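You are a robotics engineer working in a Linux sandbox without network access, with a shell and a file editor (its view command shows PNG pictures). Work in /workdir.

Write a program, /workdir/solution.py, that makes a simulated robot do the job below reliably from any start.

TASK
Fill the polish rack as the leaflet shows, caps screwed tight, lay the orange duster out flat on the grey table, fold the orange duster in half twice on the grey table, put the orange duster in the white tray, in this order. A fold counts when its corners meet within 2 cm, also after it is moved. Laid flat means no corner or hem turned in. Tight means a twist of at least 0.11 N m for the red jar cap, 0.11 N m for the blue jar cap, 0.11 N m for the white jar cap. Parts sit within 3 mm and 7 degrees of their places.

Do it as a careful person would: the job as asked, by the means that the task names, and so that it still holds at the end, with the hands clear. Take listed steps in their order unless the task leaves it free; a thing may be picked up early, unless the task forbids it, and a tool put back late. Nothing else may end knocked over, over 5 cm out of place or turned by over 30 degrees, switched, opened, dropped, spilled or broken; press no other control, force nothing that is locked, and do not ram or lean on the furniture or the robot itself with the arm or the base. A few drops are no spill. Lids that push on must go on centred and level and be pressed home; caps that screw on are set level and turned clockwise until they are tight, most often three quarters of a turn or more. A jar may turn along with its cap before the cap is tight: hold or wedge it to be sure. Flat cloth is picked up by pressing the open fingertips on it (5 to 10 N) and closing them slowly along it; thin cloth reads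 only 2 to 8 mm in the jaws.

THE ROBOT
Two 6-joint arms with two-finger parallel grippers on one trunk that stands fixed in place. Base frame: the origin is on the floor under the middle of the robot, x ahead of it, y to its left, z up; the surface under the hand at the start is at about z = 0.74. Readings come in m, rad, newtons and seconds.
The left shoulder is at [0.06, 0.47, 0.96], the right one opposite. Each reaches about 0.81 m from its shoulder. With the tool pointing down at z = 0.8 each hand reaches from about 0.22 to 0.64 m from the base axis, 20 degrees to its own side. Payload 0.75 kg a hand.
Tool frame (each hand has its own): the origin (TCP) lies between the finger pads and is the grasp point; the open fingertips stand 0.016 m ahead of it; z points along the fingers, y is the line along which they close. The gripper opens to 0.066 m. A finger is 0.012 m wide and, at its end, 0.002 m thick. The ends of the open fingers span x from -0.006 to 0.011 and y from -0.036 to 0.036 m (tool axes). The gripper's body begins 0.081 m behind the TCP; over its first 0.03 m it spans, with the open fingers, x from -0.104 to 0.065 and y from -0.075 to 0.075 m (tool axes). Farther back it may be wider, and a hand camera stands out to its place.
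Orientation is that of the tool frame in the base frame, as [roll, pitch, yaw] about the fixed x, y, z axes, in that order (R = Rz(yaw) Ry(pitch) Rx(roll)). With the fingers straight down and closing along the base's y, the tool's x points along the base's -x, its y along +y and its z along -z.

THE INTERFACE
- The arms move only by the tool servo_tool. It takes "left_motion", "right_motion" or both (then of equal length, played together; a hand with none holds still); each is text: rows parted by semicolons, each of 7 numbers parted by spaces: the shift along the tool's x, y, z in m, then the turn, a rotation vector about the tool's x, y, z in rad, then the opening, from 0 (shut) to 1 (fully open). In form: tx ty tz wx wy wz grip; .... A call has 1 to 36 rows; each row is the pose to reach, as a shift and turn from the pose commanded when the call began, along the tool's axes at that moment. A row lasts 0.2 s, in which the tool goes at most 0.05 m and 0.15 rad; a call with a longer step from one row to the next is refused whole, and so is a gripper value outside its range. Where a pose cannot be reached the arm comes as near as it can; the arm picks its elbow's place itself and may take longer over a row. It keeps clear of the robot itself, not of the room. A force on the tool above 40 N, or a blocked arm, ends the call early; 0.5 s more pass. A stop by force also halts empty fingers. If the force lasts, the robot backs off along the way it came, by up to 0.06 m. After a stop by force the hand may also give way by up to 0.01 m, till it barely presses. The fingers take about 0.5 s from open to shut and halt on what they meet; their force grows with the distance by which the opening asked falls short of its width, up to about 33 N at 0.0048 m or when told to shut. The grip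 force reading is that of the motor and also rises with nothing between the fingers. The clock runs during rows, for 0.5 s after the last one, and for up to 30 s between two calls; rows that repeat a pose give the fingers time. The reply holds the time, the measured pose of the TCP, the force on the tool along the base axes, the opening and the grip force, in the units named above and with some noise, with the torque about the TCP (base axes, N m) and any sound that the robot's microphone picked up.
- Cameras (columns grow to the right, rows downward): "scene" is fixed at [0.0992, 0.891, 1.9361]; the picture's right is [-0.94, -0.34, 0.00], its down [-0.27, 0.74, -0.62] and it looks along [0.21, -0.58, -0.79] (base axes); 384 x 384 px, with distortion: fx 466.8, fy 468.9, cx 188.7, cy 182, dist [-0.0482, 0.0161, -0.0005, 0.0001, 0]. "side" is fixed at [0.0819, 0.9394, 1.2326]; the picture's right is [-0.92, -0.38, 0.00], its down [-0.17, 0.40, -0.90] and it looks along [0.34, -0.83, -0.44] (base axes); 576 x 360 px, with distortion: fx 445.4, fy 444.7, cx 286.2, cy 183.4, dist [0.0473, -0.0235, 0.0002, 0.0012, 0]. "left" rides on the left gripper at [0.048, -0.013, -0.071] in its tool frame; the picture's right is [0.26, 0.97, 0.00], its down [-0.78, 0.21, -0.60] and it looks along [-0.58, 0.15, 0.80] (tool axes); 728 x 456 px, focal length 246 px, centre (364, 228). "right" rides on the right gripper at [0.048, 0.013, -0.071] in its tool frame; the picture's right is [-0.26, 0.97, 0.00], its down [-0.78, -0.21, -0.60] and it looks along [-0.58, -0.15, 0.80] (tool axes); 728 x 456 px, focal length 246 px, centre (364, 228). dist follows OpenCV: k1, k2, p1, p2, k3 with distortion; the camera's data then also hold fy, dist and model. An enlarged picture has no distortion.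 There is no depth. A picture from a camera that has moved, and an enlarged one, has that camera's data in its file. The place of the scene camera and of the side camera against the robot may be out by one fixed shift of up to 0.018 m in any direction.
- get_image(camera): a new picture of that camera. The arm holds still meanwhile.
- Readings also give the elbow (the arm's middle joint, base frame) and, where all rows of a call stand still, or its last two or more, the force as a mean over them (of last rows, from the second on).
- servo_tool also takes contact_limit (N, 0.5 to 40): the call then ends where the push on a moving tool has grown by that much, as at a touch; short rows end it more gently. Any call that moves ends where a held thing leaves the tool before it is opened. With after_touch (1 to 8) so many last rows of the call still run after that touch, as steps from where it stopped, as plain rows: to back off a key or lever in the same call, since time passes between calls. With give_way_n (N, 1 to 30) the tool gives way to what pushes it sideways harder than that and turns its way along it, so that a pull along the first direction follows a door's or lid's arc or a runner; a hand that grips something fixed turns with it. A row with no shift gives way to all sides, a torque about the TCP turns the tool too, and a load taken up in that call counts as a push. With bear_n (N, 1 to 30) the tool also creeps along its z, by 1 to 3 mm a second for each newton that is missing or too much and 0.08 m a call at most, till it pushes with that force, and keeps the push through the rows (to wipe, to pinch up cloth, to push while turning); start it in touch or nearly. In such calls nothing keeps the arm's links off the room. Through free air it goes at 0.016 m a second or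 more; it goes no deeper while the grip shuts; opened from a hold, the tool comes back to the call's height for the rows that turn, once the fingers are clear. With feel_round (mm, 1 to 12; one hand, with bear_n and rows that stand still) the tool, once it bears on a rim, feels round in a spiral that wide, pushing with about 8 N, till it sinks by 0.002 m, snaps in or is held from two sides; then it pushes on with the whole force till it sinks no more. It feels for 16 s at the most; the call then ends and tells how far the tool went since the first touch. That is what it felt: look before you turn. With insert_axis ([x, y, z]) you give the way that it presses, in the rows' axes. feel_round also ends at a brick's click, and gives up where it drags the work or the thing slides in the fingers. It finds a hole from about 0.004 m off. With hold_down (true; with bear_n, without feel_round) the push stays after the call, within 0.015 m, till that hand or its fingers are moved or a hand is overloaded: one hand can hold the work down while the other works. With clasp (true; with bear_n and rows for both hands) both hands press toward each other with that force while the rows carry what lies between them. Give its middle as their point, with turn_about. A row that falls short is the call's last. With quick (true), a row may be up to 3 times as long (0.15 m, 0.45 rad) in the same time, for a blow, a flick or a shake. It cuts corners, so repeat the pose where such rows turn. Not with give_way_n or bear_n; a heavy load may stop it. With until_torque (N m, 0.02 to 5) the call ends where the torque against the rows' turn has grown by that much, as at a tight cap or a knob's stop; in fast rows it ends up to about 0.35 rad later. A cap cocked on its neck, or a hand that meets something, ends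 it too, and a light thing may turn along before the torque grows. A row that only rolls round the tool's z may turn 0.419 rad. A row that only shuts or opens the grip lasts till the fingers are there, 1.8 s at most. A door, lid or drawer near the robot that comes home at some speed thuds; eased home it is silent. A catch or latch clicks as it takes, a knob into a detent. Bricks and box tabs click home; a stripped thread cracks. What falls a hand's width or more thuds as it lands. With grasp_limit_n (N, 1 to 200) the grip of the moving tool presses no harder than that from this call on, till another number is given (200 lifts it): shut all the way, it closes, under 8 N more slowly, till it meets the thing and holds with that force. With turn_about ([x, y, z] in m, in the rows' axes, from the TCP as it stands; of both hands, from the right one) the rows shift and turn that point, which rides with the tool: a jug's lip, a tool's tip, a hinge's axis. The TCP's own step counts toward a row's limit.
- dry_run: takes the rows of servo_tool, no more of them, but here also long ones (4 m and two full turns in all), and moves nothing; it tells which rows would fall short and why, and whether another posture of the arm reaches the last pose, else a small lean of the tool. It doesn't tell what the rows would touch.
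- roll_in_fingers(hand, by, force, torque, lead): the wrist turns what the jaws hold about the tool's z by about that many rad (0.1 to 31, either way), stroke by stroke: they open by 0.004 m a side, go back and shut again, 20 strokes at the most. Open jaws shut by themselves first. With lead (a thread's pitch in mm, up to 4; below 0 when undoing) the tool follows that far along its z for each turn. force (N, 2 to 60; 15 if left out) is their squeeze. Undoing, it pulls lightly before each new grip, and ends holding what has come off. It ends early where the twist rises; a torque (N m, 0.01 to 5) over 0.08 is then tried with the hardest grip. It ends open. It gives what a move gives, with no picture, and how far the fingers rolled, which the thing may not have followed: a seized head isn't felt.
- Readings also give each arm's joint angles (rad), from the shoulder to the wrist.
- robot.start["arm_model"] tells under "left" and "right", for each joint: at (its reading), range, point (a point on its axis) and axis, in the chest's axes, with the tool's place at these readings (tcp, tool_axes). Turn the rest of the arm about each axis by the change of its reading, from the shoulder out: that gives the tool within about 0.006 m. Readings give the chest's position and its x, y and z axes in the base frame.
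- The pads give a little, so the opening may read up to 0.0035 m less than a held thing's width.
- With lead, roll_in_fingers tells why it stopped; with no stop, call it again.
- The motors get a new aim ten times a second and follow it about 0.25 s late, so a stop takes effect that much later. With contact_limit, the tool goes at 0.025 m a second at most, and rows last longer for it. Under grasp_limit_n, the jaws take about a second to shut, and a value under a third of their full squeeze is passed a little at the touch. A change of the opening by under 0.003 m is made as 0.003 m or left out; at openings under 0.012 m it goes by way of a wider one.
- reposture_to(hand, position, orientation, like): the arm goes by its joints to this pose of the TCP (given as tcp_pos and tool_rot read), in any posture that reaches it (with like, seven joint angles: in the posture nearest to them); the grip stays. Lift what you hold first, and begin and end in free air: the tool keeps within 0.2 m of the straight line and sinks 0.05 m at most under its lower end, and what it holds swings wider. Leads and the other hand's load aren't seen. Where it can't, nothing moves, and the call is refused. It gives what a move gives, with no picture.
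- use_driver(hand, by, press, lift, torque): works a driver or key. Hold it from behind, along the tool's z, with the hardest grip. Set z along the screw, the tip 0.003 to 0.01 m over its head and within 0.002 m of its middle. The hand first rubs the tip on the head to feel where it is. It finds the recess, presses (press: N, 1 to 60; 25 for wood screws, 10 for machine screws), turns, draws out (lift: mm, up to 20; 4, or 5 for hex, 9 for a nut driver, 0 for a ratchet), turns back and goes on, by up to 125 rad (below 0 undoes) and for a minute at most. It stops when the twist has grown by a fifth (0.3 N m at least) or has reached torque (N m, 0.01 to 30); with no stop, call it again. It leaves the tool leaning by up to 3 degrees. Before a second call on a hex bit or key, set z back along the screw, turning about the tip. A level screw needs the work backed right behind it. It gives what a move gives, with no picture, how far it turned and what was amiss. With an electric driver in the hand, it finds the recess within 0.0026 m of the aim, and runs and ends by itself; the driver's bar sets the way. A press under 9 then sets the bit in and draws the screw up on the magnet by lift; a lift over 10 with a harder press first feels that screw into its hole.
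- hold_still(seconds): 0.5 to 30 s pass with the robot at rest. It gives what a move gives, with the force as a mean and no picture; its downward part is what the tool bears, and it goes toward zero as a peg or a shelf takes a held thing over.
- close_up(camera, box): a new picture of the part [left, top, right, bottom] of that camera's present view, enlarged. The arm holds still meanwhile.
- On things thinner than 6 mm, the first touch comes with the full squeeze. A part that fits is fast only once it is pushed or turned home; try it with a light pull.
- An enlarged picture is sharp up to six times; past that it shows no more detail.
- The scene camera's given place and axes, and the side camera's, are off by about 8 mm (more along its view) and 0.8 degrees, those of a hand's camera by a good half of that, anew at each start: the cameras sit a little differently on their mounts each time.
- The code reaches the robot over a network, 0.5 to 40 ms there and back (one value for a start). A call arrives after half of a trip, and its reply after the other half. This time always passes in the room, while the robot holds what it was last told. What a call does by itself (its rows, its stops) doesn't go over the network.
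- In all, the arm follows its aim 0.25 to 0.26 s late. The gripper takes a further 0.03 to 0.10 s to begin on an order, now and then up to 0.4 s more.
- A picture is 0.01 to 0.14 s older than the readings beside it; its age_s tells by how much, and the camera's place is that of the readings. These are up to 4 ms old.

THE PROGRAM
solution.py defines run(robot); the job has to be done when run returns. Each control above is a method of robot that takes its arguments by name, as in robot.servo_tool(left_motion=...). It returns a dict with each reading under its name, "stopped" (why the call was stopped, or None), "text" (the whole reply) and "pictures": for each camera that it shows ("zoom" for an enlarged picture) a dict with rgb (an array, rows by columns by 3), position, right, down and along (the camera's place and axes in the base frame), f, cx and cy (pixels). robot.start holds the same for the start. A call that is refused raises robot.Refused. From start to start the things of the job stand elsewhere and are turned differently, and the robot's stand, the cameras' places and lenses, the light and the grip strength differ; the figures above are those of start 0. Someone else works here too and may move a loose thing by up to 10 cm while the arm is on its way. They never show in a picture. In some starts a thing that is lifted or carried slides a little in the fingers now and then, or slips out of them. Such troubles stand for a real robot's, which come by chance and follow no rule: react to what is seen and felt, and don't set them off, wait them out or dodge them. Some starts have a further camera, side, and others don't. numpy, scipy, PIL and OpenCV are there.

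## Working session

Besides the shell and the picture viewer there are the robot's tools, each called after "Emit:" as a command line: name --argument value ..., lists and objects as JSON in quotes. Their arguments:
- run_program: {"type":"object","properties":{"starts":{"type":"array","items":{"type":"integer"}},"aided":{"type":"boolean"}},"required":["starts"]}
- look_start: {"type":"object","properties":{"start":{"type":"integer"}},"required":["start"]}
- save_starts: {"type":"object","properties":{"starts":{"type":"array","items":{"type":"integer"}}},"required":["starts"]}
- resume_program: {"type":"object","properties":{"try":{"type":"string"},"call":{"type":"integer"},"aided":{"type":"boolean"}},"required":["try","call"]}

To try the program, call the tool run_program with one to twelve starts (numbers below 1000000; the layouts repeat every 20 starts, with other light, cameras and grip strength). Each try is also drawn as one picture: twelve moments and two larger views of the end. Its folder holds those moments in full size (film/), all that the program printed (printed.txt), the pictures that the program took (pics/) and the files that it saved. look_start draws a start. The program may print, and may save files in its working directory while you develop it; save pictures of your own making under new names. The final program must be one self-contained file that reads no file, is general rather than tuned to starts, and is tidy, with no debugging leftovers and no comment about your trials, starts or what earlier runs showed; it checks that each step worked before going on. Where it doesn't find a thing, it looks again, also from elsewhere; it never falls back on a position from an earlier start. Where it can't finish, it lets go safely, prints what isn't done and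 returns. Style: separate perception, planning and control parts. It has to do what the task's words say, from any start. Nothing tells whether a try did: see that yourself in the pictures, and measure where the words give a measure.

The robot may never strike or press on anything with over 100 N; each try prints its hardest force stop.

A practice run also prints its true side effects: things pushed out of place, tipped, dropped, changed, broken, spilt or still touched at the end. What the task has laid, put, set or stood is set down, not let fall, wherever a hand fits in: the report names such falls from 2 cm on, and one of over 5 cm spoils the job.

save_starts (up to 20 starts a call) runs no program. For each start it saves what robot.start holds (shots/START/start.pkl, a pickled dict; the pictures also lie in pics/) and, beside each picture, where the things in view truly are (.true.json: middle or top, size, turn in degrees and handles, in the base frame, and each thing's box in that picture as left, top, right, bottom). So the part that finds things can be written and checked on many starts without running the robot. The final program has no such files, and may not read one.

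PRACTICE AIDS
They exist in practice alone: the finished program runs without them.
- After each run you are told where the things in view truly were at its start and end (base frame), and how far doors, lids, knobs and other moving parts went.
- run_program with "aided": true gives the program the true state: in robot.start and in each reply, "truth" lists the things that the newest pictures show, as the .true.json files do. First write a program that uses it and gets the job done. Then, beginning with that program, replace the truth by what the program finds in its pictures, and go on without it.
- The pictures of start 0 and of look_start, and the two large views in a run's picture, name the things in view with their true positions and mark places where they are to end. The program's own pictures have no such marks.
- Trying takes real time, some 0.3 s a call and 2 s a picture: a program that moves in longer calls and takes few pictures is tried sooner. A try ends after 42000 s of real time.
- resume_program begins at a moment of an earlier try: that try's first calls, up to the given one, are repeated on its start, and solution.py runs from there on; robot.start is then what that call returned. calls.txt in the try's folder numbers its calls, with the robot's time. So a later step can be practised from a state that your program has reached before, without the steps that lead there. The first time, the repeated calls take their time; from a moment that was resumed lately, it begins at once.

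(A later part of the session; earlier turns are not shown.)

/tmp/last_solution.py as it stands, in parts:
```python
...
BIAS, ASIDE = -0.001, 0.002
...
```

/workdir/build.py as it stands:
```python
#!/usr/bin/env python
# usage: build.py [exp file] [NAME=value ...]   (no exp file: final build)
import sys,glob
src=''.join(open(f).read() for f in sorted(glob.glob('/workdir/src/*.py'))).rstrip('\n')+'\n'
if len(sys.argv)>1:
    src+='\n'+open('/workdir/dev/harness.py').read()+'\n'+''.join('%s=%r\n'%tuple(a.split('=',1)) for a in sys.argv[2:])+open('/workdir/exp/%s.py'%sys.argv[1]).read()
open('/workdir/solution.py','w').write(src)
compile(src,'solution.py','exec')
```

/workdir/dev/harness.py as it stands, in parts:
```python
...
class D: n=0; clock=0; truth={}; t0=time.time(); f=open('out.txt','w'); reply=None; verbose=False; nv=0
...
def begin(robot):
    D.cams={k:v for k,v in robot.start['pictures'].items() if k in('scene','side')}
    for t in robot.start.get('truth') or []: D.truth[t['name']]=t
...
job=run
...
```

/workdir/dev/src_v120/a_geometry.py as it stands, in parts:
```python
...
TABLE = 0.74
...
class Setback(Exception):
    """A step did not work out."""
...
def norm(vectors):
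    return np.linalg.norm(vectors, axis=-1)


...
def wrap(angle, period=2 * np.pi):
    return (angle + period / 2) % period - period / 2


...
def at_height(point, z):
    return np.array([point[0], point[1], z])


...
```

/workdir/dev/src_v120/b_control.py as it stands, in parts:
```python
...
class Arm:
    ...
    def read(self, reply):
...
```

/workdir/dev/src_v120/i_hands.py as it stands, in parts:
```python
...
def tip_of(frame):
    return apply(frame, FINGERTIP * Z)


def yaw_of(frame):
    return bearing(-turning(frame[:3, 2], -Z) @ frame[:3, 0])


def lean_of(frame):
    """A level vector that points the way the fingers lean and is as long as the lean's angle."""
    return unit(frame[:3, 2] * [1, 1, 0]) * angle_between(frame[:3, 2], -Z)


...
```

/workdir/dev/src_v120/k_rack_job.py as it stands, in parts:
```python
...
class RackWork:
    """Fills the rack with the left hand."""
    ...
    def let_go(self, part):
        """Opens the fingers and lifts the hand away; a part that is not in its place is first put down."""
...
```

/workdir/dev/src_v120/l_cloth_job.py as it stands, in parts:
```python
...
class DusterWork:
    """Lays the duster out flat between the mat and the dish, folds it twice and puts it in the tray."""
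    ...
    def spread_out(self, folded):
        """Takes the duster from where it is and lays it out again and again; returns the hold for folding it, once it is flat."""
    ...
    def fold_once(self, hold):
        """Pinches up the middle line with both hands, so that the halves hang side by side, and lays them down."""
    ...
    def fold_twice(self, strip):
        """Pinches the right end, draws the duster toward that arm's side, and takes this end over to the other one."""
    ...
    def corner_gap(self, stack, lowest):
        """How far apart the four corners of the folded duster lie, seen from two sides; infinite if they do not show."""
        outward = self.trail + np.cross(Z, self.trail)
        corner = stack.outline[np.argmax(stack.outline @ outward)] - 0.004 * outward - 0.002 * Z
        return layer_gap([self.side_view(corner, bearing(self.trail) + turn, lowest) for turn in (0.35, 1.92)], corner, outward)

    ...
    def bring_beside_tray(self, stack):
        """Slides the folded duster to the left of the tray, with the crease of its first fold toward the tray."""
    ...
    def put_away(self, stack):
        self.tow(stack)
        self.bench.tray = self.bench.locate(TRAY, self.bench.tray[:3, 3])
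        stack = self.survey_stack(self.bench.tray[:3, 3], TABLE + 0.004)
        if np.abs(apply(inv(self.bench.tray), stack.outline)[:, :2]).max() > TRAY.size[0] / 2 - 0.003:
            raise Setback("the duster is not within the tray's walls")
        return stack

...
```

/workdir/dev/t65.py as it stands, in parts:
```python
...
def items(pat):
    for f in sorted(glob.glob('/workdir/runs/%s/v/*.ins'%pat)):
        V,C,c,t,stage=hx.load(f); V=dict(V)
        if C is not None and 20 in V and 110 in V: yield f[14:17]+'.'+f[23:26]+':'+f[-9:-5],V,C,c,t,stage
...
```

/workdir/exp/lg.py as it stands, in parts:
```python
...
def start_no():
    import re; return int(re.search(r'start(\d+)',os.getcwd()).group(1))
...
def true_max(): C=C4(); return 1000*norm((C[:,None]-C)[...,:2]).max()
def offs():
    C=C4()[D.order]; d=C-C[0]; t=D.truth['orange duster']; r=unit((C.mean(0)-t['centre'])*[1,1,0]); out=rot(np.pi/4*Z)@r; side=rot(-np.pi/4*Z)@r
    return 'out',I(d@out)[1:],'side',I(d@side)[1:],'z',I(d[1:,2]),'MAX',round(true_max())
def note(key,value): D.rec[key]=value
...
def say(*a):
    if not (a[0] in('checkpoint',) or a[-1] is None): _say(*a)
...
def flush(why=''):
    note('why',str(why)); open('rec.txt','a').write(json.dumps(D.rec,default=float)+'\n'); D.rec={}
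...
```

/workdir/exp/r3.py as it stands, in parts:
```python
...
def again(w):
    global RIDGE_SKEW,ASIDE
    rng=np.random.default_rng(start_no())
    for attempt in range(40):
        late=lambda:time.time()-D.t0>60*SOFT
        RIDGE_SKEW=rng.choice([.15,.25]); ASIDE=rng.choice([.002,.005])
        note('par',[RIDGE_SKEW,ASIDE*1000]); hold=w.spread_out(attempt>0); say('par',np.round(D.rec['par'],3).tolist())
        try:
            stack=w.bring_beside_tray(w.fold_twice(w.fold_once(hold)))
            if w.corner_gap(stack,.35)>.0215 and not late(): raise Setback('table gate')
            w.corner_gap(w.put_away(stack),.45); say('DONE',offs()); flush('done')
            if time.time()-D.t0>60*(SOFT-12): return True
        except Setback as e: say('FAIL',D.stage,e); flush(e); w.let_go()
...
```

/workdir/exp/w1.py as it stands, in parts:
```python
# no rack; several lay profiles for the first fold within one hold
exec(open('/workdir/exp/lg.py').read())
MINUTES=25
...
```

```bash
cd /workdir && cat > exp/r4.py <<'EOF'
# no rack; the cloth sequence again and again with random leans in the first fold
exec(open('/workdir/exp/lg.py').read())
SOFT=float(globals().get('SOFT',110)); MINUTES=SOFT+10
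RackWork.fill=lambda w:None
DusterWork.put_back=lambda w:None
LEAN={-1:.7,1:1.1}; ASIDE=.004
DRAW_DOUBLED = [(0.2, 0.146, 1), (0.16, 0.124, 1), (0.11, 0.096, 1), (0.07, 0.071, 0.75), (0.035, 0.043, 0.5), (0.0, 0.016, 0)]
def ridge_legs(end, starts):
    left, right = map(tip_of, starts.values())
    def waypoint(arm, x, z, share):
        yaw = yaw_of(starts[arm]); lean=.7+share*(LEAN[arm.sense]-.7)
        return end + [x, -arm.sense * norm(left - right) / 2, z], yaw + wrap(np.pi / 2 - yaw, np.pi), lean * X + 0.3 * arm.sense * Y
    return [{arm: [(at_height(tip_of(start), TABLE + z), yaw_of(start), lean_of(start)) for z in (0.03, 0.11, 0.15)]
             + [waypoint(arm, 0.2, 0.16, 1)] for arm, start in starts.items()},
            {arm: [waypoint(arm, *step) for step in DRAW_DOUBLED] for arm in starts}]
_el=end_legs
def end_legs(way, back, corner, onward, starts): return _el(way,back,corner+(ASIDE-.004)*np.cross(Z,onward),onward,starts)
def again(w):
    global RIDGE_SKEW,ASIDE
    rng=np.random.default_rng(start_no())
    for attempt in range(40):
        late=lambda:time.time()-D.t0>60*SOFT
        RIDGE_SKEW=rng.choice([.15,.22]); ASIDE=rng.choice([.001,.004]); LEAN[1]=rng.choice([.85,1.1]); LEAN[-1]=rng.choice([.5,.8])
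        note('par',[RIDGE_SKEW,ASIDE*1000,LEAN[-1],LEAN[1]]); hold=w.spread_out(attempt>0); say('par',np.round(D.rec['par'],3).tolist())
        try:
            stack=w.bring_beside_tray(w.fold_twice(w.fold_once(hold)))
            w.corner_gap(stack,.35)
            if true_max()>21: raise Setback('table gate')
            w.corner_gap(w.put_away(stack),.45); say('DONE',offs()); flush('done')
        except Setback as e: say('FAIL',D.stage,e); flush(e); w.let_go()
        if late(): return True
DusterWork.fold_and_put_away=again
def main(robot):
    begin(robot)
    try: job(robot)
    except Cap: say('cap')
EOF
./build.py r4 SOFT=80 && sync && cat dev/t52.py dev/t82.py && cat src/m_run.py && df -h /workdir | tail -1
```

```text
"""table of cloth cycles from rec.txt"""
import sys,glob,json,numpy as np
def unit(v): return v/np.linalg.norm(v)
def I(x): return ' '.join('%3d'%round(1000*v) for v in np.ravel(x))
def offs(s):
    C=np.array(s['C']); d=C-C[0]; r=unit((C.mean(0)-s['centre'])*[1,1,0]); c=np.sqrt(.5); out=np.array([c*(r[0]-r[1]),c*(r[0]+r[1]),0]); side=np.array([out[1],-out[0],0])
    return (d@out)[1:],(d@side)[1:],np.linalg.norm((C[:,None]-C)[...,:2],axis=-1).max(),d[1:,2]
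def rows(pat):
  for f in sorted(glob.glob('/workdir/runs/%s*/rec.txt'%pat)):
    for l in open(f):
        r=json.loads(l); r['start']=f[-11:-8]; r['dir']=f[:-8]
        if 'flat' in r:
            nl,fl,fr,nr=np.array(r['flat']['C']); u=unit(fr+fl-nr-nl); v=unit(fl+nl-fr-nr); r['shear']=.27*(u@v); r['near']=np.linalg.norm(nl-nr); r['yaw']=np.arctan2(-v[0],v[1])
        if 'f1' in r:
            F=np.array(r['f1']['C']); e=unit((F[0]+F[1]-F[2]-F[3])*[1,1,0]); a=np.cross(e,[0,0,1]); L=F[1]-F[0]; R=F[2]-F[3]; r['L']=np.array([L@a,L@e,L[2]]); r['R']=np.array([R@a,R@e,R[2]])
        yield r
if __name__=='__main__':
  for r in rows(sys.argv[1]):
    s='%s %4d %s sh%s n%s %s'%(r['start'],r['flat']['n'],' '.join('%g'%p for p in r['par']),I(r['shear']),I(r['near']),r.get('pinch_f1'))
    if 'L' in r: s+=' L%s R%s'%(I(r['L']),I(r['R']))
    for k in('f2','tow'):
        if k in r: o=offs(r[k]); s+=' |%s /%s M%s'%(I(o[0]),I(o[1]),I(o[2]))
    print(s.replace('  ',' '),r['why'].replace('the ','')[:14])
import sys; sys.path.insert(0,'/workdir/dev'); from t52 import *
np.set_printoptions(precision=1,suppress=True,linewidth=200)
for run in sys.argv[1:]:
    R=[r for r in rows(run) if 'shove' in r]
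    for k in('f2','shove','tow'):
        Q=[r for r in R if k in r]; O=1000*np.array([[*offs(r[k])[0],*offs(r[k])[1]] for r in Q]); d=np.c_[O[:,1]-O[:,2],O[:,4]-O[:,5],O[:,0]-O[:,2],O[:,3]-O[:,5]]
        print(run,k,len(Q),np.median(O,0),'34,24',np.median(d,0),1.48*np.median(abs(d-np.median(d,0)),0))
        Rr=1000*np.array([[*r['R'][:2],*r['L'][:2]] for r in Q]); print('   corr RxRyLxLy',np.corrcoef(Rr.T,d.T)[:4,4:].round(1).tolist())
        import collections; c=collections.Counter()
        for r in Q:
            C=np.array(r[k]['C']); D=np.linalg.norm((C[:,None]-C)[...,:2],axis=-1)
            if D.max()>.019: c[tuple(int(x)+1 for x in np.unravel_index(D.argmax(),D.shape))]+=1
        print('   worst pair',dict(c))
    print('R,L',np.median(Rr,0),Rr.std(0))

def run(robot):
    bench = Bench(Body(robot))
    rack_work, duster_done = None, False
    try:
        bench.prepare_left()
        bench.prepare_right()
        rack_work = RackWork(bench)
        rack_work.fill()
        DusterWork(bench).finish()
        duster_done = True
    except Setback as setback:
        print(f"Stopping, as {setback}.")
    bench.clear_hands()
    seated = [part.name for part in rack_work.seated] if rack_work else []
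    undone = [f"the {part.name} is not in the rack" for part in leaflet_parts() if part.name not in seated]
    undone += [] if duster_done else ["the duster is not folded and put away"]
    print("Not done: " + "; ".join(undone) + "." if undone else "The rack is filled and the folded duster is in the tray.")
/dev/vda        252G   33G   49G  41% /
```

Emit:
run_program --starts '[620,621,622,623,624,625,626,627,628,629,630,631]' --aided true

```text
start 620: the program ran to its end; ended at 2656 s after 1179 calls; force stops 0; side effects: wash tub was pushed out of place; picture: runs/122_start620/film.png
truly, at the start (base frame, m): coarse compound jar middle [0.435, 0.398, 0.773], turned -90.0 degrees; fine compound jar middle [0.435, 0.336, 0.773], turned -90.0 degrees; finish compound jar middle [0.435, 0.46, 0.773], turned -90.0 degrees; rough sanding block middle [0.4, 0.243, 0.774], turned -90.0 degrees; smooth sanding block middle [0.4, 0.289, 0.774], turned -90.0 degrees; red jar cap middle [0.365, 0.336, 0.753], turned 90.0 degrees; blue jar cap middle [0.318, 0.485, 0.752], turned -142.0 degrees; white jar cap middle [0.365, 0.398, 0.753], turned 90.0 degrees; orange duster middle [0.37, -0.2, 0.764], its own corners [[0.382, -0.18, 0.747], [0.447, -0.255, 0.75], [0.416, -0.161, 0.789], [0.269, -0.097, 0.782]], 31% lying open; grey table top [0.598, 0.045, 0.74], turned -90.0 degrees; linen tray top [0.657, -0.304, 0.744], turned -96.0 degrees; blue dish middle [0.398, -0.204, 0.755], turned -86.0 degrees; hard rubber board middle [0.46, 0.355, 0.743], turned -90.0 degrees; beech polish rack middle [0.53, 0.355, 0.759], turned -90.0 degrees; white tray middle [0.657, -0.304, 0.752], turned -96.0 degrees
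truly, at the end (base frame, m): coarse compound jar middle [0.435, 0.398, 0.773], turned -90.0 degrees; fine compound jar middle [0.435, 0.336, 0.773], turned -90.0 degrees; finish compound jar middle [0.435, 0.46, 0.773], turned -90.0 degrees; rough sanding block middle [0.4, 0.243, 0.774], turned -90.0 degrees; smooth sanding block middle [0.4, 0.289, 0.774], turned -90.0 degrees; red jar cap middle [0.365, 0.336, 0.753], turned 90.0 degrees; blue jar cap middle [0.318, 0.485, 0.752], turned -142.0 degrees; white jar cap middle [0.365, 0.398, 0.753], turned 90.0 degrees; orange duster middle [0.635, -0.297, 0.756], its own corners [[0.582, -0.223, 0.752], [0.59, -0.216, 0.752], [0.598, -0.223, 0.769], [0.577, -0.223, 0.758]], 27% lying open; grey table top [0.598, 0.045, 0.74], turned -90.0 degrees; linen tray top [0.622, -0.289, 0.744], turned -100.0 degrees; blue dish middle [0.384, -0.307, 0.755], turned -90.0 degrees; hard rubber board middle [0.46, 0.355, 0.743], turned -90.0 degrees; beech polish rack middle [0.53, 0.355, 0.759], turned -90.0 degrees

start 621: the program ran to its end; ended at 2601 s after 1141 calls; force stops 0; side effects: none; picture: runs/122_start621/film.png
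truly, at the start (base frame, m): coarse compound jar middle [0.435, 0.398, 0.773], turned -90.0 degrees; fine compound jar middle [0.435, 0.336, 0.773], turned -90.0 degrees; finish compound jar middle [0.373, 0.519, 0.769], turned 89.0 degrees; rough sanding block middle [0.4, 0.243, 0.774], turned -90.0 degrees; smooth sanding block middle [0.4, 0.289, 0.774], turned -90.0 degrees; red jar cap middle [0.365, 0.336, 0.753], turned 90.0 degrees; blue jar cap middle [0.452, 0.461, 0.753], turned -164.0 degrees; white jar cap middle [0.365, 0.398, 0.753], turned 90.0 degrees; orange duster middle [0.371, -0.273, 0.764], its own corners [[0.386, -0.255, 0.747], [0.439, -0.339, 0.75], [0.423, -0.242, 0.789], [0.288, -0.155, 0.782]], 31% lying open; grey table top [0.598, 0.045, 0.74], turned -90.0 degrees; linen tray top [0.649, -0.305, 0.744], turned -82.0 degrees; hard rubber board middle [0.46, 0.355, 0.743], turned -90.0 degrees; beech polish rack middle [0.53, 0.355, 0.759], turned -90.0 degrees; blue dish middle [0.398, -0.282, 0.755], turned -95.0 degrees
truly, at the end (base frame, m): coarse compound jar middle [0.435, 0.398, 0.773], turned -90.0 degrees; fine compound jar middle [0.435, 0.336, 0.773], turned -90.0 degrees; finish compound jar middle [0.373, 0.519, 0.769], turned 89.0 degrees; rough sanding block middle [0.4, 0.243, 0.774], turned -90.0 degrees; smooth sanding block middle [0.4, 0.289, 0.774], turned -90.0 degrees; red jar cap middle [0.365, 0.336, 0.753], turned 90.0 degrees; blue jar cap middle [0.452, 0.461, 0.753], turned -164.0 degrees; white jar cap middle [0.365, 0.398, 0.753], turned 90.0 degrees; orange duster middle [0.616, -0.305, 0.756], its own corners [[0.564, -0.231, 0.747], [0.58, -0.234, 0.775], [0.557, -0.231, 0.759], [0.561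, -0.23, 0.752]], 27% lying open; grey table top [0.598, 0.045, 0.74], turned -90.0 degrees; linen tray top [0.61, -0.302, 0.744], turned -101.0 degrees; hard rubber board middle [0.46, 0.355, 0.743], turned -90.0 degrees; blue dish middle [0.377, -0.309, 0.755], turned -91.0 degrees; beech polish rack middle [0.53, 0.355, 0.759], turned -90.0 degrees

start 622: the program ran to its end; ended at 2667 s after 1168 calls; force stops 1, the hardest at 40 N; side effects: none; picture: runs/122_start622/film.png
truly, at the start (base frame, m): coarse compound jar middle [0.485, 0.348, 0.773], turned -90.0 degrees; fine compound jar middle [0.485, 0.286, 0.773], turned -90.0 degrees; finish compound jar middle [0.445, 0.443, 0.773], turned -45.0 degrees; rough sanding block middle [0.45, 0.193, 0.774], turned -90.0 degrees; smooth sanding block middle [0.45, 0.239, 0.774], turned -90.0 degrees; red jar cap middle [0.415, 0.286, 0.753], turned 90.0 degrees; blue jar cap middle [0.362, 0.444, 0.751], turned -52.0 degrees; white jar cap middle [0.415, 0.348, 0.753], turned 90.0 degrees; orange duster middle [0.409, -0.369, 0.764], its own corners [[0.42, -0.349, 0.747], [0.489, -0.419, 0.75], [0.453, -0.327, 0.789], [0.303, -0.271, 0.782]], 31% lying open; grey table top [0.648, -0.005, 0.74], turned -90.0 degrees; linen tray top [0.695, -0.39, 0.744], turned -89.0 degrees; hard rubber board middle [0.51, 0.305, 0.743], turned -90.0 degrees; beech polish rack middle [0.58, 0.305, 0.759], turned -90.0 degrees
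truly, at the end (base frame, m): coarse compound jar middle [0.485, 0.348, 0.773], turned -90.0 degrees; fine compound jar middle [0.485, 0.286, 0.773], turned -90.0 degrees; finish compound jar middle [0.445, 0.443, 0.773], turned -45.0 degrees; rough sanding block middle [0.45, 0.193, 0.774], turned -90.0 degrees; smooth sanding block middle [0.45, 0.239, 0.774], turned -90.0 degrees; red jar cap middle [0.415, 0.286, 0.753], turned 90.0 degrees; blue jar cap middle [0.362, 0.444, 0.751], turned -52.0 degrees; white jar cap middle [0.415, 0.348, 0.753], turned 90.0 degrees; orange duster middle [0.589, -0.098, 0.752], its own corners [[0.532, -0.026, 0.758], [0.529, -0.025, 0.768], [0.542, -0.03, 0.773], [0.554, -0.041, 0.742]], 28% lying open; grey table top [0.648, -0.005, 0.74], turned -90.0 degrees; linen tray top [0.69, -0.373, 0.744], turned -96.0 degrees; blue dish middle [0.438, -0.375, 0.755], turned -82.0 degrees; hard rubber board middle [0.51, 0.305, 0.743], turned -90.0 degrees

start 623: the program ran to its end; ended at 2701 s after 1193 calls; force stops 0; side effects: none; picture: runs/122_start623/film.png
truly, at the start (base frame, m): coarse compound jar middle [0.485, 0.348, 0.773], turned -90.0 degrees; fine compound jar middle [0.485, 0.286, 0.773], turned -90.0 degrees; finish compound jar middle [0.487, 0.426, 0.773], turned 33.0 degrees; rough sanding block middle [0.45, 0.193, 0.774], turned -90.0 degrees; smooth sanding block middle [0.45, 0.239, 0.774], turned -90.0 degrees; red jar cap middle [0.415, 0.286, 0.753], turned 90.0 degrees; blue jar cap middle [0.396, 0.398, 0.753], turned -22.0 degrees; white jar cap middle [0.415, 0.348, 0.753], turned 90.0 degrees; orange duster middle [0.421, -0.36, 0.764], its own corners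 [[0.435, -0.342, 0.747], [0.493, -0.422, 0.75], [0.471, -0.326, 0.789], [0.331, -0.248, 0.782]], 32% lying open; grey table top [0.648, -0.005, 0.74], turned -90.0 degrees; linen tray top [0.684, -0.386, 0.744], turned -90.0 degrees; hard rubber board middle [0.51, 0.305, 0.743], turned -90.0 degrees; blue dish middle [0.448, -0.367, 0.755], turned -91.0 degrees; beech polish rack middle [0.58, 0.305, 0.759], turned -90.0 degrees
truly, at the end (base frame, m): coarse compound jar middle [0.485, 0.348, 0.773], turned -90.0 degrees; fine compound jar middle [0.485, 0.286, 0.773], turned -90.0 degrees; finish compound jar middle [0.487, 0.426, 0.773], turned 33.0 degrees; rough sanding block middle [0.45, 0.219, 0.769], turned -92.0 degrees; smooth sanding block middle [0.449, 0.254, 0.774], turned -92.0 degrees; red jar cap middle [0.415, 0.286, 0.753], turned 90.0 degrees; blue jar cap middle [0.396, 0.398, 0.753], turned -22.0 degrees; white jar cap middle [0.415, 0.348, 0.753], turned 90.0 degrees; orange duster middle [0.625, -0.089, 0.752], its own corners [[0.558, -0.018, 0.758], [0.576, -0.039, 0.767], [0.571, -0.015, 0.743], [0.566, -0.019, 0.748]], 28% lying open; grey table top [0.648, -0.005, 0.74], turned -90.0 degrees; linen tray top [0.697, -0.36, 0.744], turned -95.0 degrees; blue dish middle [0.448, -0.367, 0.755], turned -91.0 degrees

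start 624: the program ran to its end; ended at 2695 s after 1158 calls; force stops 0; side effects: none; picture: runs/122_start624/film.png
truly, at the start (base frame, m): coarse compound jar middle [0.435, 0.298, 0.773], turned -90.0 degrees; fine compound jar middle [0.435, 0.236, 0.773], turned -90.0 degrees; finish compound jar middle [0.307, 0.325, 0.77], turned 62.0 degrees; rough sanding block middle [0.4, 0.143, 0.774], turned -90.0 degrees; smooth sanding block middle [0.4, 0.189, 0.774], turned -90.0 degrees; red jar cap middle [0.365, 0.236, 0.753], turned 90.0 degrees; blue jar cap middle [0.444, 0.403, 0.753], turned -163.0 degrees; white jar cap middle [0.365, 0.298, 0.753], turned 90.0 degrees; orange duster middle [0.369, -0.39, 0.764], its own corners [[0.382, -0.372, 0.747], [0.442, -0.451, 0.75], [0.418, -0.355, 0.789], [0.276, -0.28, 0.782]], 32% lying open; grey table top [0.598, -0.055, 0.74], turned -90.0 degrees; linen tray top [0.653, -0.408, 0.744], turned -96.0 degrees; blue dish middle [0.397, -0.397, 0.755], turned -90.0 degrees; hard rubber board middle [0.46, 0.255, 0.743], turned -90.0 degrees; beech polish rack middle [0.53, 0.255, 0.759], turned -90.0 degrees
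truly, at the end (base frame, m): coarse compound jar middle [0.435, 0.298, 0.773], turned -90.0 degrees; fine compound jar middle [0.435, 0.236, 0.773], turned -90.0 degrees; finish compound jar middle [0.307, 0.325, 0.77], turned 62.0 degrees; rough sanding block middle [0.4, 0.143, 0.774], turned -90.0 degrees; smooth sanding block middle [0.4, 0.189, 0.774], turned -90.0 degrees; red jar cap middle [0.365, 0.236, 0.753], turned 90.0 degrees; blue jar cap middle [0.444, 0.403, 0.753], turned -163.0 degrees; white jar cap middle [0.365, 0.298, 0.753], turned 90.0 degrees; orange duster middle [0.426, -0.094, 0.746], its own corners [[0.315, 0.013, 0.746], [0.287, -0.163, 0.746], [0.53, -0.251, 0.746], [0.565, 0.023, 0.753]], 84% lying open; grey table top [0.598, -0.055, 0.74], turned -90.0 degrees; linen tray top [0.637, -0.388, 0.744], turned -96.0 degrees; white tray middle [0.637, -0.388, 0.752], turned -96.0 degrees; blue dish middle [0.397, -0.397, 0.755], turned -90.0 degrees; beech polish rack middle [0.53, 0.255, 0.759], turned -90.0 degrees; hard rubber board middle [0.46, 0.255, 0.743], turned -90.0 degrees; polish leaflet middle [0.825, -0.055, 0.873], turned -90.0 degrees

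start 625: the program ran to its end; ended at 2391 s after 1060 calls; force stops 0; side effects: none; picture: runs/122_start625/film.png
truly, at the start (base frame, m): coarse compound jar middle [0.438, 0.432, 0.773], turned 67.0 degrees; fine compound jar middle [0.435, 0.336, 0.773], turned -90.0 degrees; finish compound jar middle [0.441, 0.516, 0.77], turned -77.0 degrees; rough sanding block middle [0.4, 0.243, 0.774], turned -90.0 degrees; smooth sanding block middle [0.4, 0.289, 0.774], turned -90.0 degrees; red jar cap middle [0.365, 0.336, 0.753], turned 90.0 degrees; blue jar cap middle [0.338, 0.488, 0.753], turned 113.0 degrees; white jar cap middle [0.365, 0.398, 0.753], turned 90.0 degrees; orange duster middle [0.354, -0.295, 0.764], its own corners [[0.369, -0.277, 0.747], [0.425, -0.359, 0.75], [0.406, -0.262, 0.789], [0.267, -0.18, 0.782]], 32% lying open; grey table top [0.598, 0.045, 0.74], turned -90.0 degrees; linen tray top [0.649, -0.317, 0.744], turned -75.0 degrees; blue dish middle [0.382, -0.303, 0.755], turned -93.0 degrees; hard rubber board middle [0.46, 0.355, 0.743], turned -90.0 degrees; beech polish rack middle [0.53, 0.355, 0.759], turned -90.0 degrees
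truly, at the end (base frame, m): coarse compound jar middle [0.438, 0.432, 0.773], turned 67.0 degrees; fine compound jar middle [0.435, 0.336, 0.773], turned -90.0 degrees; finish compound jar middle [0.441, 0.516, 0.77], turned -77.0 degrees; rough sanding block middle [0.4, 0.243, 0.774], turned -90.0 degrees; smooth sanding block middle [0.4, 0.289, 0.774], turned -90.0 degrees; red jar cap middle [0.365, 0.336, 0.753], turned 90.0 degrees; blue jar cap middle [0.338, 0.488, 0.753], turned 113.0 degrees; white jar cap middle [0.365, 0.398, 0.753], turned 90.0 degrees; orange duster middle [0.526, -0.024, 0.752], its own corners [[0.472, 0.044, 0.743], [0.486, 0.046, 0.767], [0.464, 0.05, 0.756], [0.471, 0.048, 0.749]], 28% lying open; grey table top [0.598, 0.045, 0.74], turned -90.0 degrees; linen tray top [0.622, -0.298, 0.744], turned -98.0 degrees; hard rubber board middle [0.46, 0.355, 0.743], turned -90.0 degrees; blue dish middle [0.382, -0.303, 0.755], turned -93.0 degrees; beech polish rack middle [0.53, 0.355, 0.759], turned -90.0 degrees

start 626: the program ran to its end; ended at 2908 s after 1268 calls; force stops 0; side effects: wash tub was pushed out of place; picture: runs/122_start626/film.png
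truly, at the start (base frame, m): coarse compound jar middle [0.472, 0.376, 0.773], turned 147.0 degrees; fine compound jar middle [0.485, 0.286, 0.773], turned -90.0 degrees; finish compound jar middle [0.472, 0.439, 0.773], turned 147.0 degrees; rough sanding block middle [0.45, 0.193, 0.774], turned -90.0 degrees; smooth sanding block middle [0.45, 0.239, 0.774], turned -90.0 degrees; red jar cap middle [0.415, 0.286, 0.753], turned 90.0 degrees; blue jar cap middle [0.367, 0.413, 0.752], turned 105.0 degrees; white jar cap middle [0.415, 0.348, 0.753], turned 90.0 degrees; orange duster middle [0.406, -0.215, 0.764], its own corners [[0.421, -0.197, 0.747], [0.477, -0.278, 0.75], [0.457, -0.182, 0.789], [0.319, -0.1, 0.782]], 32% lying open; grey table top [0.648, -0.005, 0.74], turned -90.0 degrees; linen tray top [0.699, -0.365, 0.744], turned -104.0 degrees; blue dish middle [0.434, -0.222, 0.755], turned -92.0 degrees; hard rubber board middle [0.51, 0.305, 0.743], turned -90.0 degrees; beech polish rack middle [0.58, 0.305, 0.759], turned -90.0 degrees
truly, at the end (base frame, m): coarse compound jar middle [0.472, 0.376, 0.773], turned 147.0 degrees; fine compound jar middle [0.485, 0.286, 0.773], turned -90.0 degrees; finish compound jar middle [0.472, 0.439, 0.773], turned 147.0 degrees; rough sanding block middle [0.45, 0.193, 0.774], turned -90.0 degrees; smooth sanding block middle [0.45, 0.239, 0.774], turned -90.0 degrees; red jar cap middle [0.415, 0.286, 0.753], turned 90.0 degrees; blue jar cap middle [0.367, 0.413, 0.752], turned 105.0 degrees; white jar cap middle [0.415, 0.348, 0.753], turned 90.0 degrees; orange duster middle [0.678, -0.369, 0.757], its own corners [[0.635, -0.294, 0.754], [0.648, -0.279, 0.748], [0.643, -0.291, 0.765], [0.627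, -0.291, 0.761]], 28% lying open; grey table top [0.648, -0.005, 0.74], turned -90.0 degrees; linen tray top [0.662, -0.36, 0.744], turned -99.0 degrees; blue dish middle [0.418, -0.346, 0.755], turned -89.0 degrees

start 627: the program ran to its end; ended at 2638 s after 1137 calls; force stops 1, the hardest at 40 N; side effects: duster is still touched; picture: runs/122_start627/film.png
truly, at the start (base frame, m): coarse compound jar middle [0.485, 0.348, 0.773], turned -90.0 degrees; fine compound jar middle [0.485, 0.286, 0.773], turned -90.0 degrees; finish compound jar middle [0.492, 0.459, 0.771], turned 99.0 degrees; rough sanding block middle [0.45, 0.193, 0.774], turned -90.0 degrees; smooth sanding block middle [0.45, 0.239, 0.774], turned -90.0 degrees; red jar cap middle [0.415, 0.286, 0.753], turned 90.0 degrees; blue jar cap middle [0.406, 0.444, 0.753], turned -120.0 degrees; white jar cap middle [0.43, 0.389, 0.753], turned -86.0 degrees; orange duster middle [0.408, -0.352, 0.764], its own corners [[0.422, -0.334, 0.747], [0.479, -0.415, 0.75], [0.459, -0.319, 0.789], [0.319, -0.239, 0.782]], 32% lying open; grey table top [0.648, -0.005, 0.74], turned -90.0 degrees; linen tray top [0.708, -0.382, 0.744], turned -71.0 degrees; hard rubber board middle [0.51, 0.305, 0.743], turned -90.0 degrees; beech polish rack middle [0.58, 0.305, 0.759], turned -90.0 degrees; blue dish middle [0.435, -0.36, 0.755], turned -92.0 degrees
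truly, at the end (base frame, m): coarse compound jar middle [0.485, 0.348, 0.773], turned -90.0 degrees; fine compound jar middle [0.485, 0.286, 0.773], turned -90.0 degrees; finish compound jar middle [0.492, 0.459, 0.771], turned 99.0 degrees; rough sanding block middle [0.45, 0.193, 0.774], turned -90.0 degrees; smooth sanding block middle [0.45, 0.239, 0.774], turned -90.0 degrees; red jar cap middle [0.415, 0.286, 0.753], turned 90.0 degrees; blue jar cap middle [0.406, 0.444, 0.753], turned -120.0 degrees; white jar cap middle [0.43, 0.389, 0.753], turned -86.0 degrees; orange duster middle [0.53, 0.031, 0.754], its own corners [[0.593, -0.026, 0.756], [0.48, 0.004, 0.743], [0.459, 0.022, 0.743], [0.625, 0.091, 0.748]], 36% lying open; grey table top [0.648, -0.005, 0.74], turned -90.0 degrees; linen tray top [0.68, -0.354, 0.744], turned -97.0 degrees; beech polish rack middle [0.58, 0.305, 0.759], turned -90.0 degrees; hard rubber board middle [0.51, 0.305, 0.743], turned -90.0 degrees; polish leaflet middle [0.881, -0.001, 0.873], turned -90.0 degrees; blue dish middle [0.436, -0.362, 0.755], turned -92.0 degrees; white tray middle [0.68, -0.354, 0.752], turned -97.0 degrees

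start 628: the program ran to its end; ended at 2726 s after 1187 calls; force stops 0; side effects: wash tub was pushed out of place; picture: runs/122_start628/film.png
truly, at the start (base frame, m): coarse compound jar middle [0.435, 0.398, 0.773], turned -90.0 degrees; fine compound jar middle [0.435, 0.336, 0.773], turned -90.0 degrees; finish compound jar middle [0.447, 0.494, 0.773], turned -64.0 degrees; rough sanding block middle [0.4, 0.243, 0.774], turned -90.0 degrees; smooth sanding block middle [0.4, 0.289, 0.774], turned -90.0 degrees; red jar cap middle [0.365, 0.336, 0.753], turned 90.0 degrees; blue jar cap middle [0.319, 0.5, 0.751], turned 70.0 degrees; white jar cap middle [0.379, 0.425, 0.753], turned 113.0 degrees; orange duster middle [0.38, -0.173, 0.764], its own corners [[0.394, -0.155, 0.747], [0.452, -0.235, 0.75], [0.43, -0.139, 0.789], [0.29, -0.061, 0.782]], 32% lying open; grey table top [0.598, 0.045, 0.74], turned -90.0 degrees; linen tray top [0.65, -0.311, 0.744], turned -96.0 degrees; blue dish middle [0.408, -0.18, 0.755], turned -91.0 degrees; hard rubber board middle [0.46, 0.355, 0.743], turned -90.0 degrees; beech polish rack middle [0.53, 0.355, 0.759], turned -90.0 degrees; white tray middle [0.65, -0.311, 0.752], turned -96.0 degrees
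truly, at the end (base frame, m): coarse compound jar middle [0.435, 0.398, 0.773], turned -90.0 degrees; fine compound jar middle [0.435, 0.336, 0.773], turned -90.0 degrees; finish compound jar middle [0.447, 0.494, 0.773], turned -64.0 degrees; rough sanding block middle [0.4, 0.243, 0.774], turned -90.0 degrees; smooth sanding block middle [0.4, 0.289, 0.774], turned -90.0 degrees; red jar cap middle [0.365, 0.336, 0.753], turned 90.0 degrees; blue jar cap middle [0.319, 0.5, 0.751], turned 70.0 degrees; white jar cap middle [0.379, 0.425, 0.753], turned 113.0 degrees; orange duster middle [0.627, -0.313, 0.756], its own corners [[0.569, -0.24, 0.752], [0.562, -0.243, 0.768], [0.579, -0.242, 0.767], [0.572, -0.245, 0.747]], 28% lying open; grey table top [0.598, 0.045, 0.74], turned -90.0 degrees; linen tray top [0.623, -0.305, 0.744], turned -98.0 degrees; blue dish middle [0.377, -0.308, 0.755], turned -90.0 degrees; hard rubber board middle [0.46, 0.355, 0.743], turned -90.0 degrees; beech polish rack middle [0.53, 0.355, 0.759], turned -90.0 degrees

start 629: the program ran to its end; ended at 2790 s after 1207 calls; force stops 1, the hardest at 60 N; side effects: none; picture: runs/122_start629/film.png
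truly, at the start (base frame, m): coarse compound jar middle [0.485, 0.348, 0.773], turned -90.0 degrees; fine compound jar middle [0.485, 0.286, 0.773], turned -90.0 degrees; finish compound jar middle [0.485, 0.41, 0.773], turned -90.0 degrees; rough sanding block middle [0.45, 0.193, 0.774], turned -90.0 degrees; smooth sanding block middle [0.361, 0.422, 0.768], turned 2.0 degrees; red jar cap middle [0.415, 0.286, 0.753], turned 90.0 degrees; blue jar cap middle [0.424, 0.406, 0.753], turned -121.0 degrees; white jar cap middle [0.415, 0.348, 0.753], turned 90.0 degrees; orange duster middle [0.411, -0.347, 0.764], its own corners [[0.425, -0.328, 0.747], [0.483, -0.409, 0.75], [0.461, -0.313, 0.789], [0.321, -0.234, 0.782]], 32% lying open; grey table top [0.648, -0.005, 0.74], turned -90.0 degrees; linen tray top [0.708, -0.368, 0.744], turned -101.0 degrees; hard rubber board middle [0.51, 0.305, 0.743], turned -90.0 degrees; blue dish middle [0.439, -0.354, 0.755], turned -91.0 degrees; beech polish rack middle [0.58, 0.305, 0.759], turned -90.0 degrees
truly, at the end (base frame, m): coarse compound jar middle [0.484, 0.35, 0.773], turned -90.0 degrees; fine compound jar middle [0.484, 0.288, 0.773], turned -90.0 degrees; finish compound jar middle [0.485, 0.412, 0.773], turned -90.0 degrees; rough sanding block middle [0.434, 0.188, 0.755], turned -162.0 degrees; smooth sanding block middle [0.361, 0.422, 0.768], turned 2.0 degrees; red jar cap middle [0.414, 0.289, 0.753], turned 90.0 degrees; blue jar cap middle [0.424, 0.409, 0.753], turned -122.0 degrees; white jar cap middle [0.414, 0.351, 0.753], turned 90.0 degrees; orange duster middle [0.582, -0.083, 0.752], its own corners [[0.53, -0.006, 0.748], [0.523, -0.016, 0.765], [0.547, -0.007, 0.766],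 [0.528, -0.01, 0.743]], 28% lying open; grey table top [0.648, -0.005, 0.74], turned -90.0 degrees; linen tray top [0.681, -0.352, 0.744], turned -98.0 degrees; blue dish middle [0.444, -0.373, 0.755], turned -85.0 degrees; hard rubber board middle [0.509, 0.308, 0.743], turned -90.0 degrees

start 630: the program ran to its end; ended at 2625 s after 1134 calls; force stops 0; side effects: none; picture: runs/122_start630/film.png
truly, at the start (base frame, m): coarse compound jar middle [0.435, 0.398, 0.773], turned -90.0 degrees; fine compound jar middle [0.435, 0.336, 0.773], turned -90.0 degrees; finish compound jar middle [0.435, 0.46, 0.773], turned -90.0 degrees; rough sanding block middle [0.4, 0.243, 0.774], turned -90.0 degrees; smooth sanding block middle [0.4, 0.289, 0.774], turned -90.0 degrees; red jar cap middle [0.365, 0.336, 0.753], turned 90.0 degrees; blue jar cap middle [0.366, 0.486, 0.753], turned 161.0 degrees; white jar cap middle [0.365, 0.398, 0.753], turned 90.0 degrees; orange duster middle [0.376, -0.31, 0.764], its own corners [[0.391, -0.293, 0.747], [0.445, -0.376, 0.75], [0.428, -0.279, 0.789], [0.291, -0.194, 0.782]], 32% lying open; grey table top [0.598, 0.045, 0.74], turned -90.0 degrees; linen tray top [0.659, -0.329, 0.744], turned -84.0 degrees; hard rubber board middle [0.46, 0.355, 0.743], turned -90.0 degrees; beech polish rack middle [0.53, 0.355, 0.759], turned -90.0 degrees; blue dish middle [0.403, -0.318, 0.755], turned -94.0 degrees
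truly, at the end (base frame, m): coarse compound jar middle [0.435, 0.398, 0.773], turned -90.0 degrees; fine compound jar middle [0.435, 0.336, 0.773], turned -90.0 degrees; finish compound jar middle [0.435, 0.46, 0.773], turned -90.0 degrees; rough sanding block middle [0.4, 0.243, 0.774], turned -90.0 degrees; smooth sanding block middle [0.343, 0.27, 0.755], turned -161.0 degrees; red jar cap middle [0.365, 0.336, 0.753], turned 90.0 degrees; blue jar cap middle [0.366, 0.486, 0.753], turned 161.0 degrees; white jar cap middle [0.365, 0.398, 0.753], turned 90.0 degrees; orange duster middle [0.659, -0.317, 0.756], its own corners [[0.602, -0.243, 0.752], [0.608, -0.246, 0.747], [0.608, -0.25, 0.767], [0.594, -0.242, 0.764]], 29% lying open; grey table top [0.598, 0.045, 0.74], turned -90.0 degrees; linen tray top [0.653, -0.306, 0.744], turned -99.0 degrees; blue dish middle [0.403, -0.318, 0.755], turned -94.0 degrees; hard rubber board middle [0.46, 0.355, 0.743], turned -90.0 degrees; beech polish rack middle [0.53, 0.355, 0.759], turned -90.0 degrees

start 631: the program ran to its end; ended at 2456 s after 1100 calls; force stops 0; side effects: wash tub was pushed out of place; picture: runs/122_start631/film.png
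truly, at the start (base frame, m): coarse compound jar middle [0.485, 0.348, 0.773], turned -90.0 degrees; fine compound jar middle [0.485, 0.286, 0.773], turned -90.0 degrees; finish compound jar middle [0.356, 0.437, 0.77], turned 83.0 degrees; rough sanding block middle [0.45, 0.193, 0.774], turned -90.0 degrees; smooth sanding block middle [0.45, 0.239, 0.774], turned -90.0 degrees; red jar cap middle [0.415, 0.286, 0.753], turned 90.0 degrees; blue jar cap middle [0.415, 0.41, 0.753], turned 90.0 degrees; white jar cap middle [0.415, 0.348, 0.753], turned 90.0 degrees; orange duster middle [0.405, -0.29, 0.764], its own corners [[0.418, -0.272, 0.747], [0.478, -0.351, 0.75], [0.454, -0.255, 0.789], [0.313, -0.179, 0.782]], 32% lying open; grey table top [0.648, -0.005, 0.74], turned -90.0 degrees; linen tray top [0.695, -0.361, 0.744], turned -99.0 degrees; blue dish middle [0.432, -0.297, 0.755], turned -90.0 degrees; hard rubber board middle [0.51, 0.305, 0.743], turned -90.0 degrees; beech polish rack middle [0.58, 0.305, 0.759], turned -90.0 degrees; white tray middle [0.695, -0.361, 0.752], turned -99.0 degrees
truly, at the end (base frame, m): coarse compound jar middle [0.485, 0.348, 0.773], turned -90.0 degrees; fine compound jar middle [0.485, 0.286, 0.773], turned -90.0 degrees; finish compound jar middle [0.356, 0.437, 0.77], turned 83.0 degrees; rough sanding block middle [0.45, 0.193, 0.774], turned -90.0 degrees; smooth sanding block middle [0.45, 0.239, 0.774], turned -90.0 degrees; red jar cap middle [0.415, 0.286, 0.753], turned 90.0 degrees; blue jar cap middle [0.415, 0.41, 0.753], turned 90.0 degrees; white jar cap middle [0.415, 0.348, 0.753], turned 90.0 degrees; orange duster middle [0.69, -0.365, 0.757], its own corners [[0.651, -0.288, 0.767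], [0.634, -0.289, 0.756], [0.641, -0.294, 0.753], [0.652, -0.277, 0.749]], 28% lying open; grey table top [0.648, -0.005, 0.74], turned -90.0 degrees; linen tray top [0.674, -0.358, 0.744], turned -98.0 degrees; blue dish middle [0.434, -0.366, 0.755], turned -89.0 degrees
```

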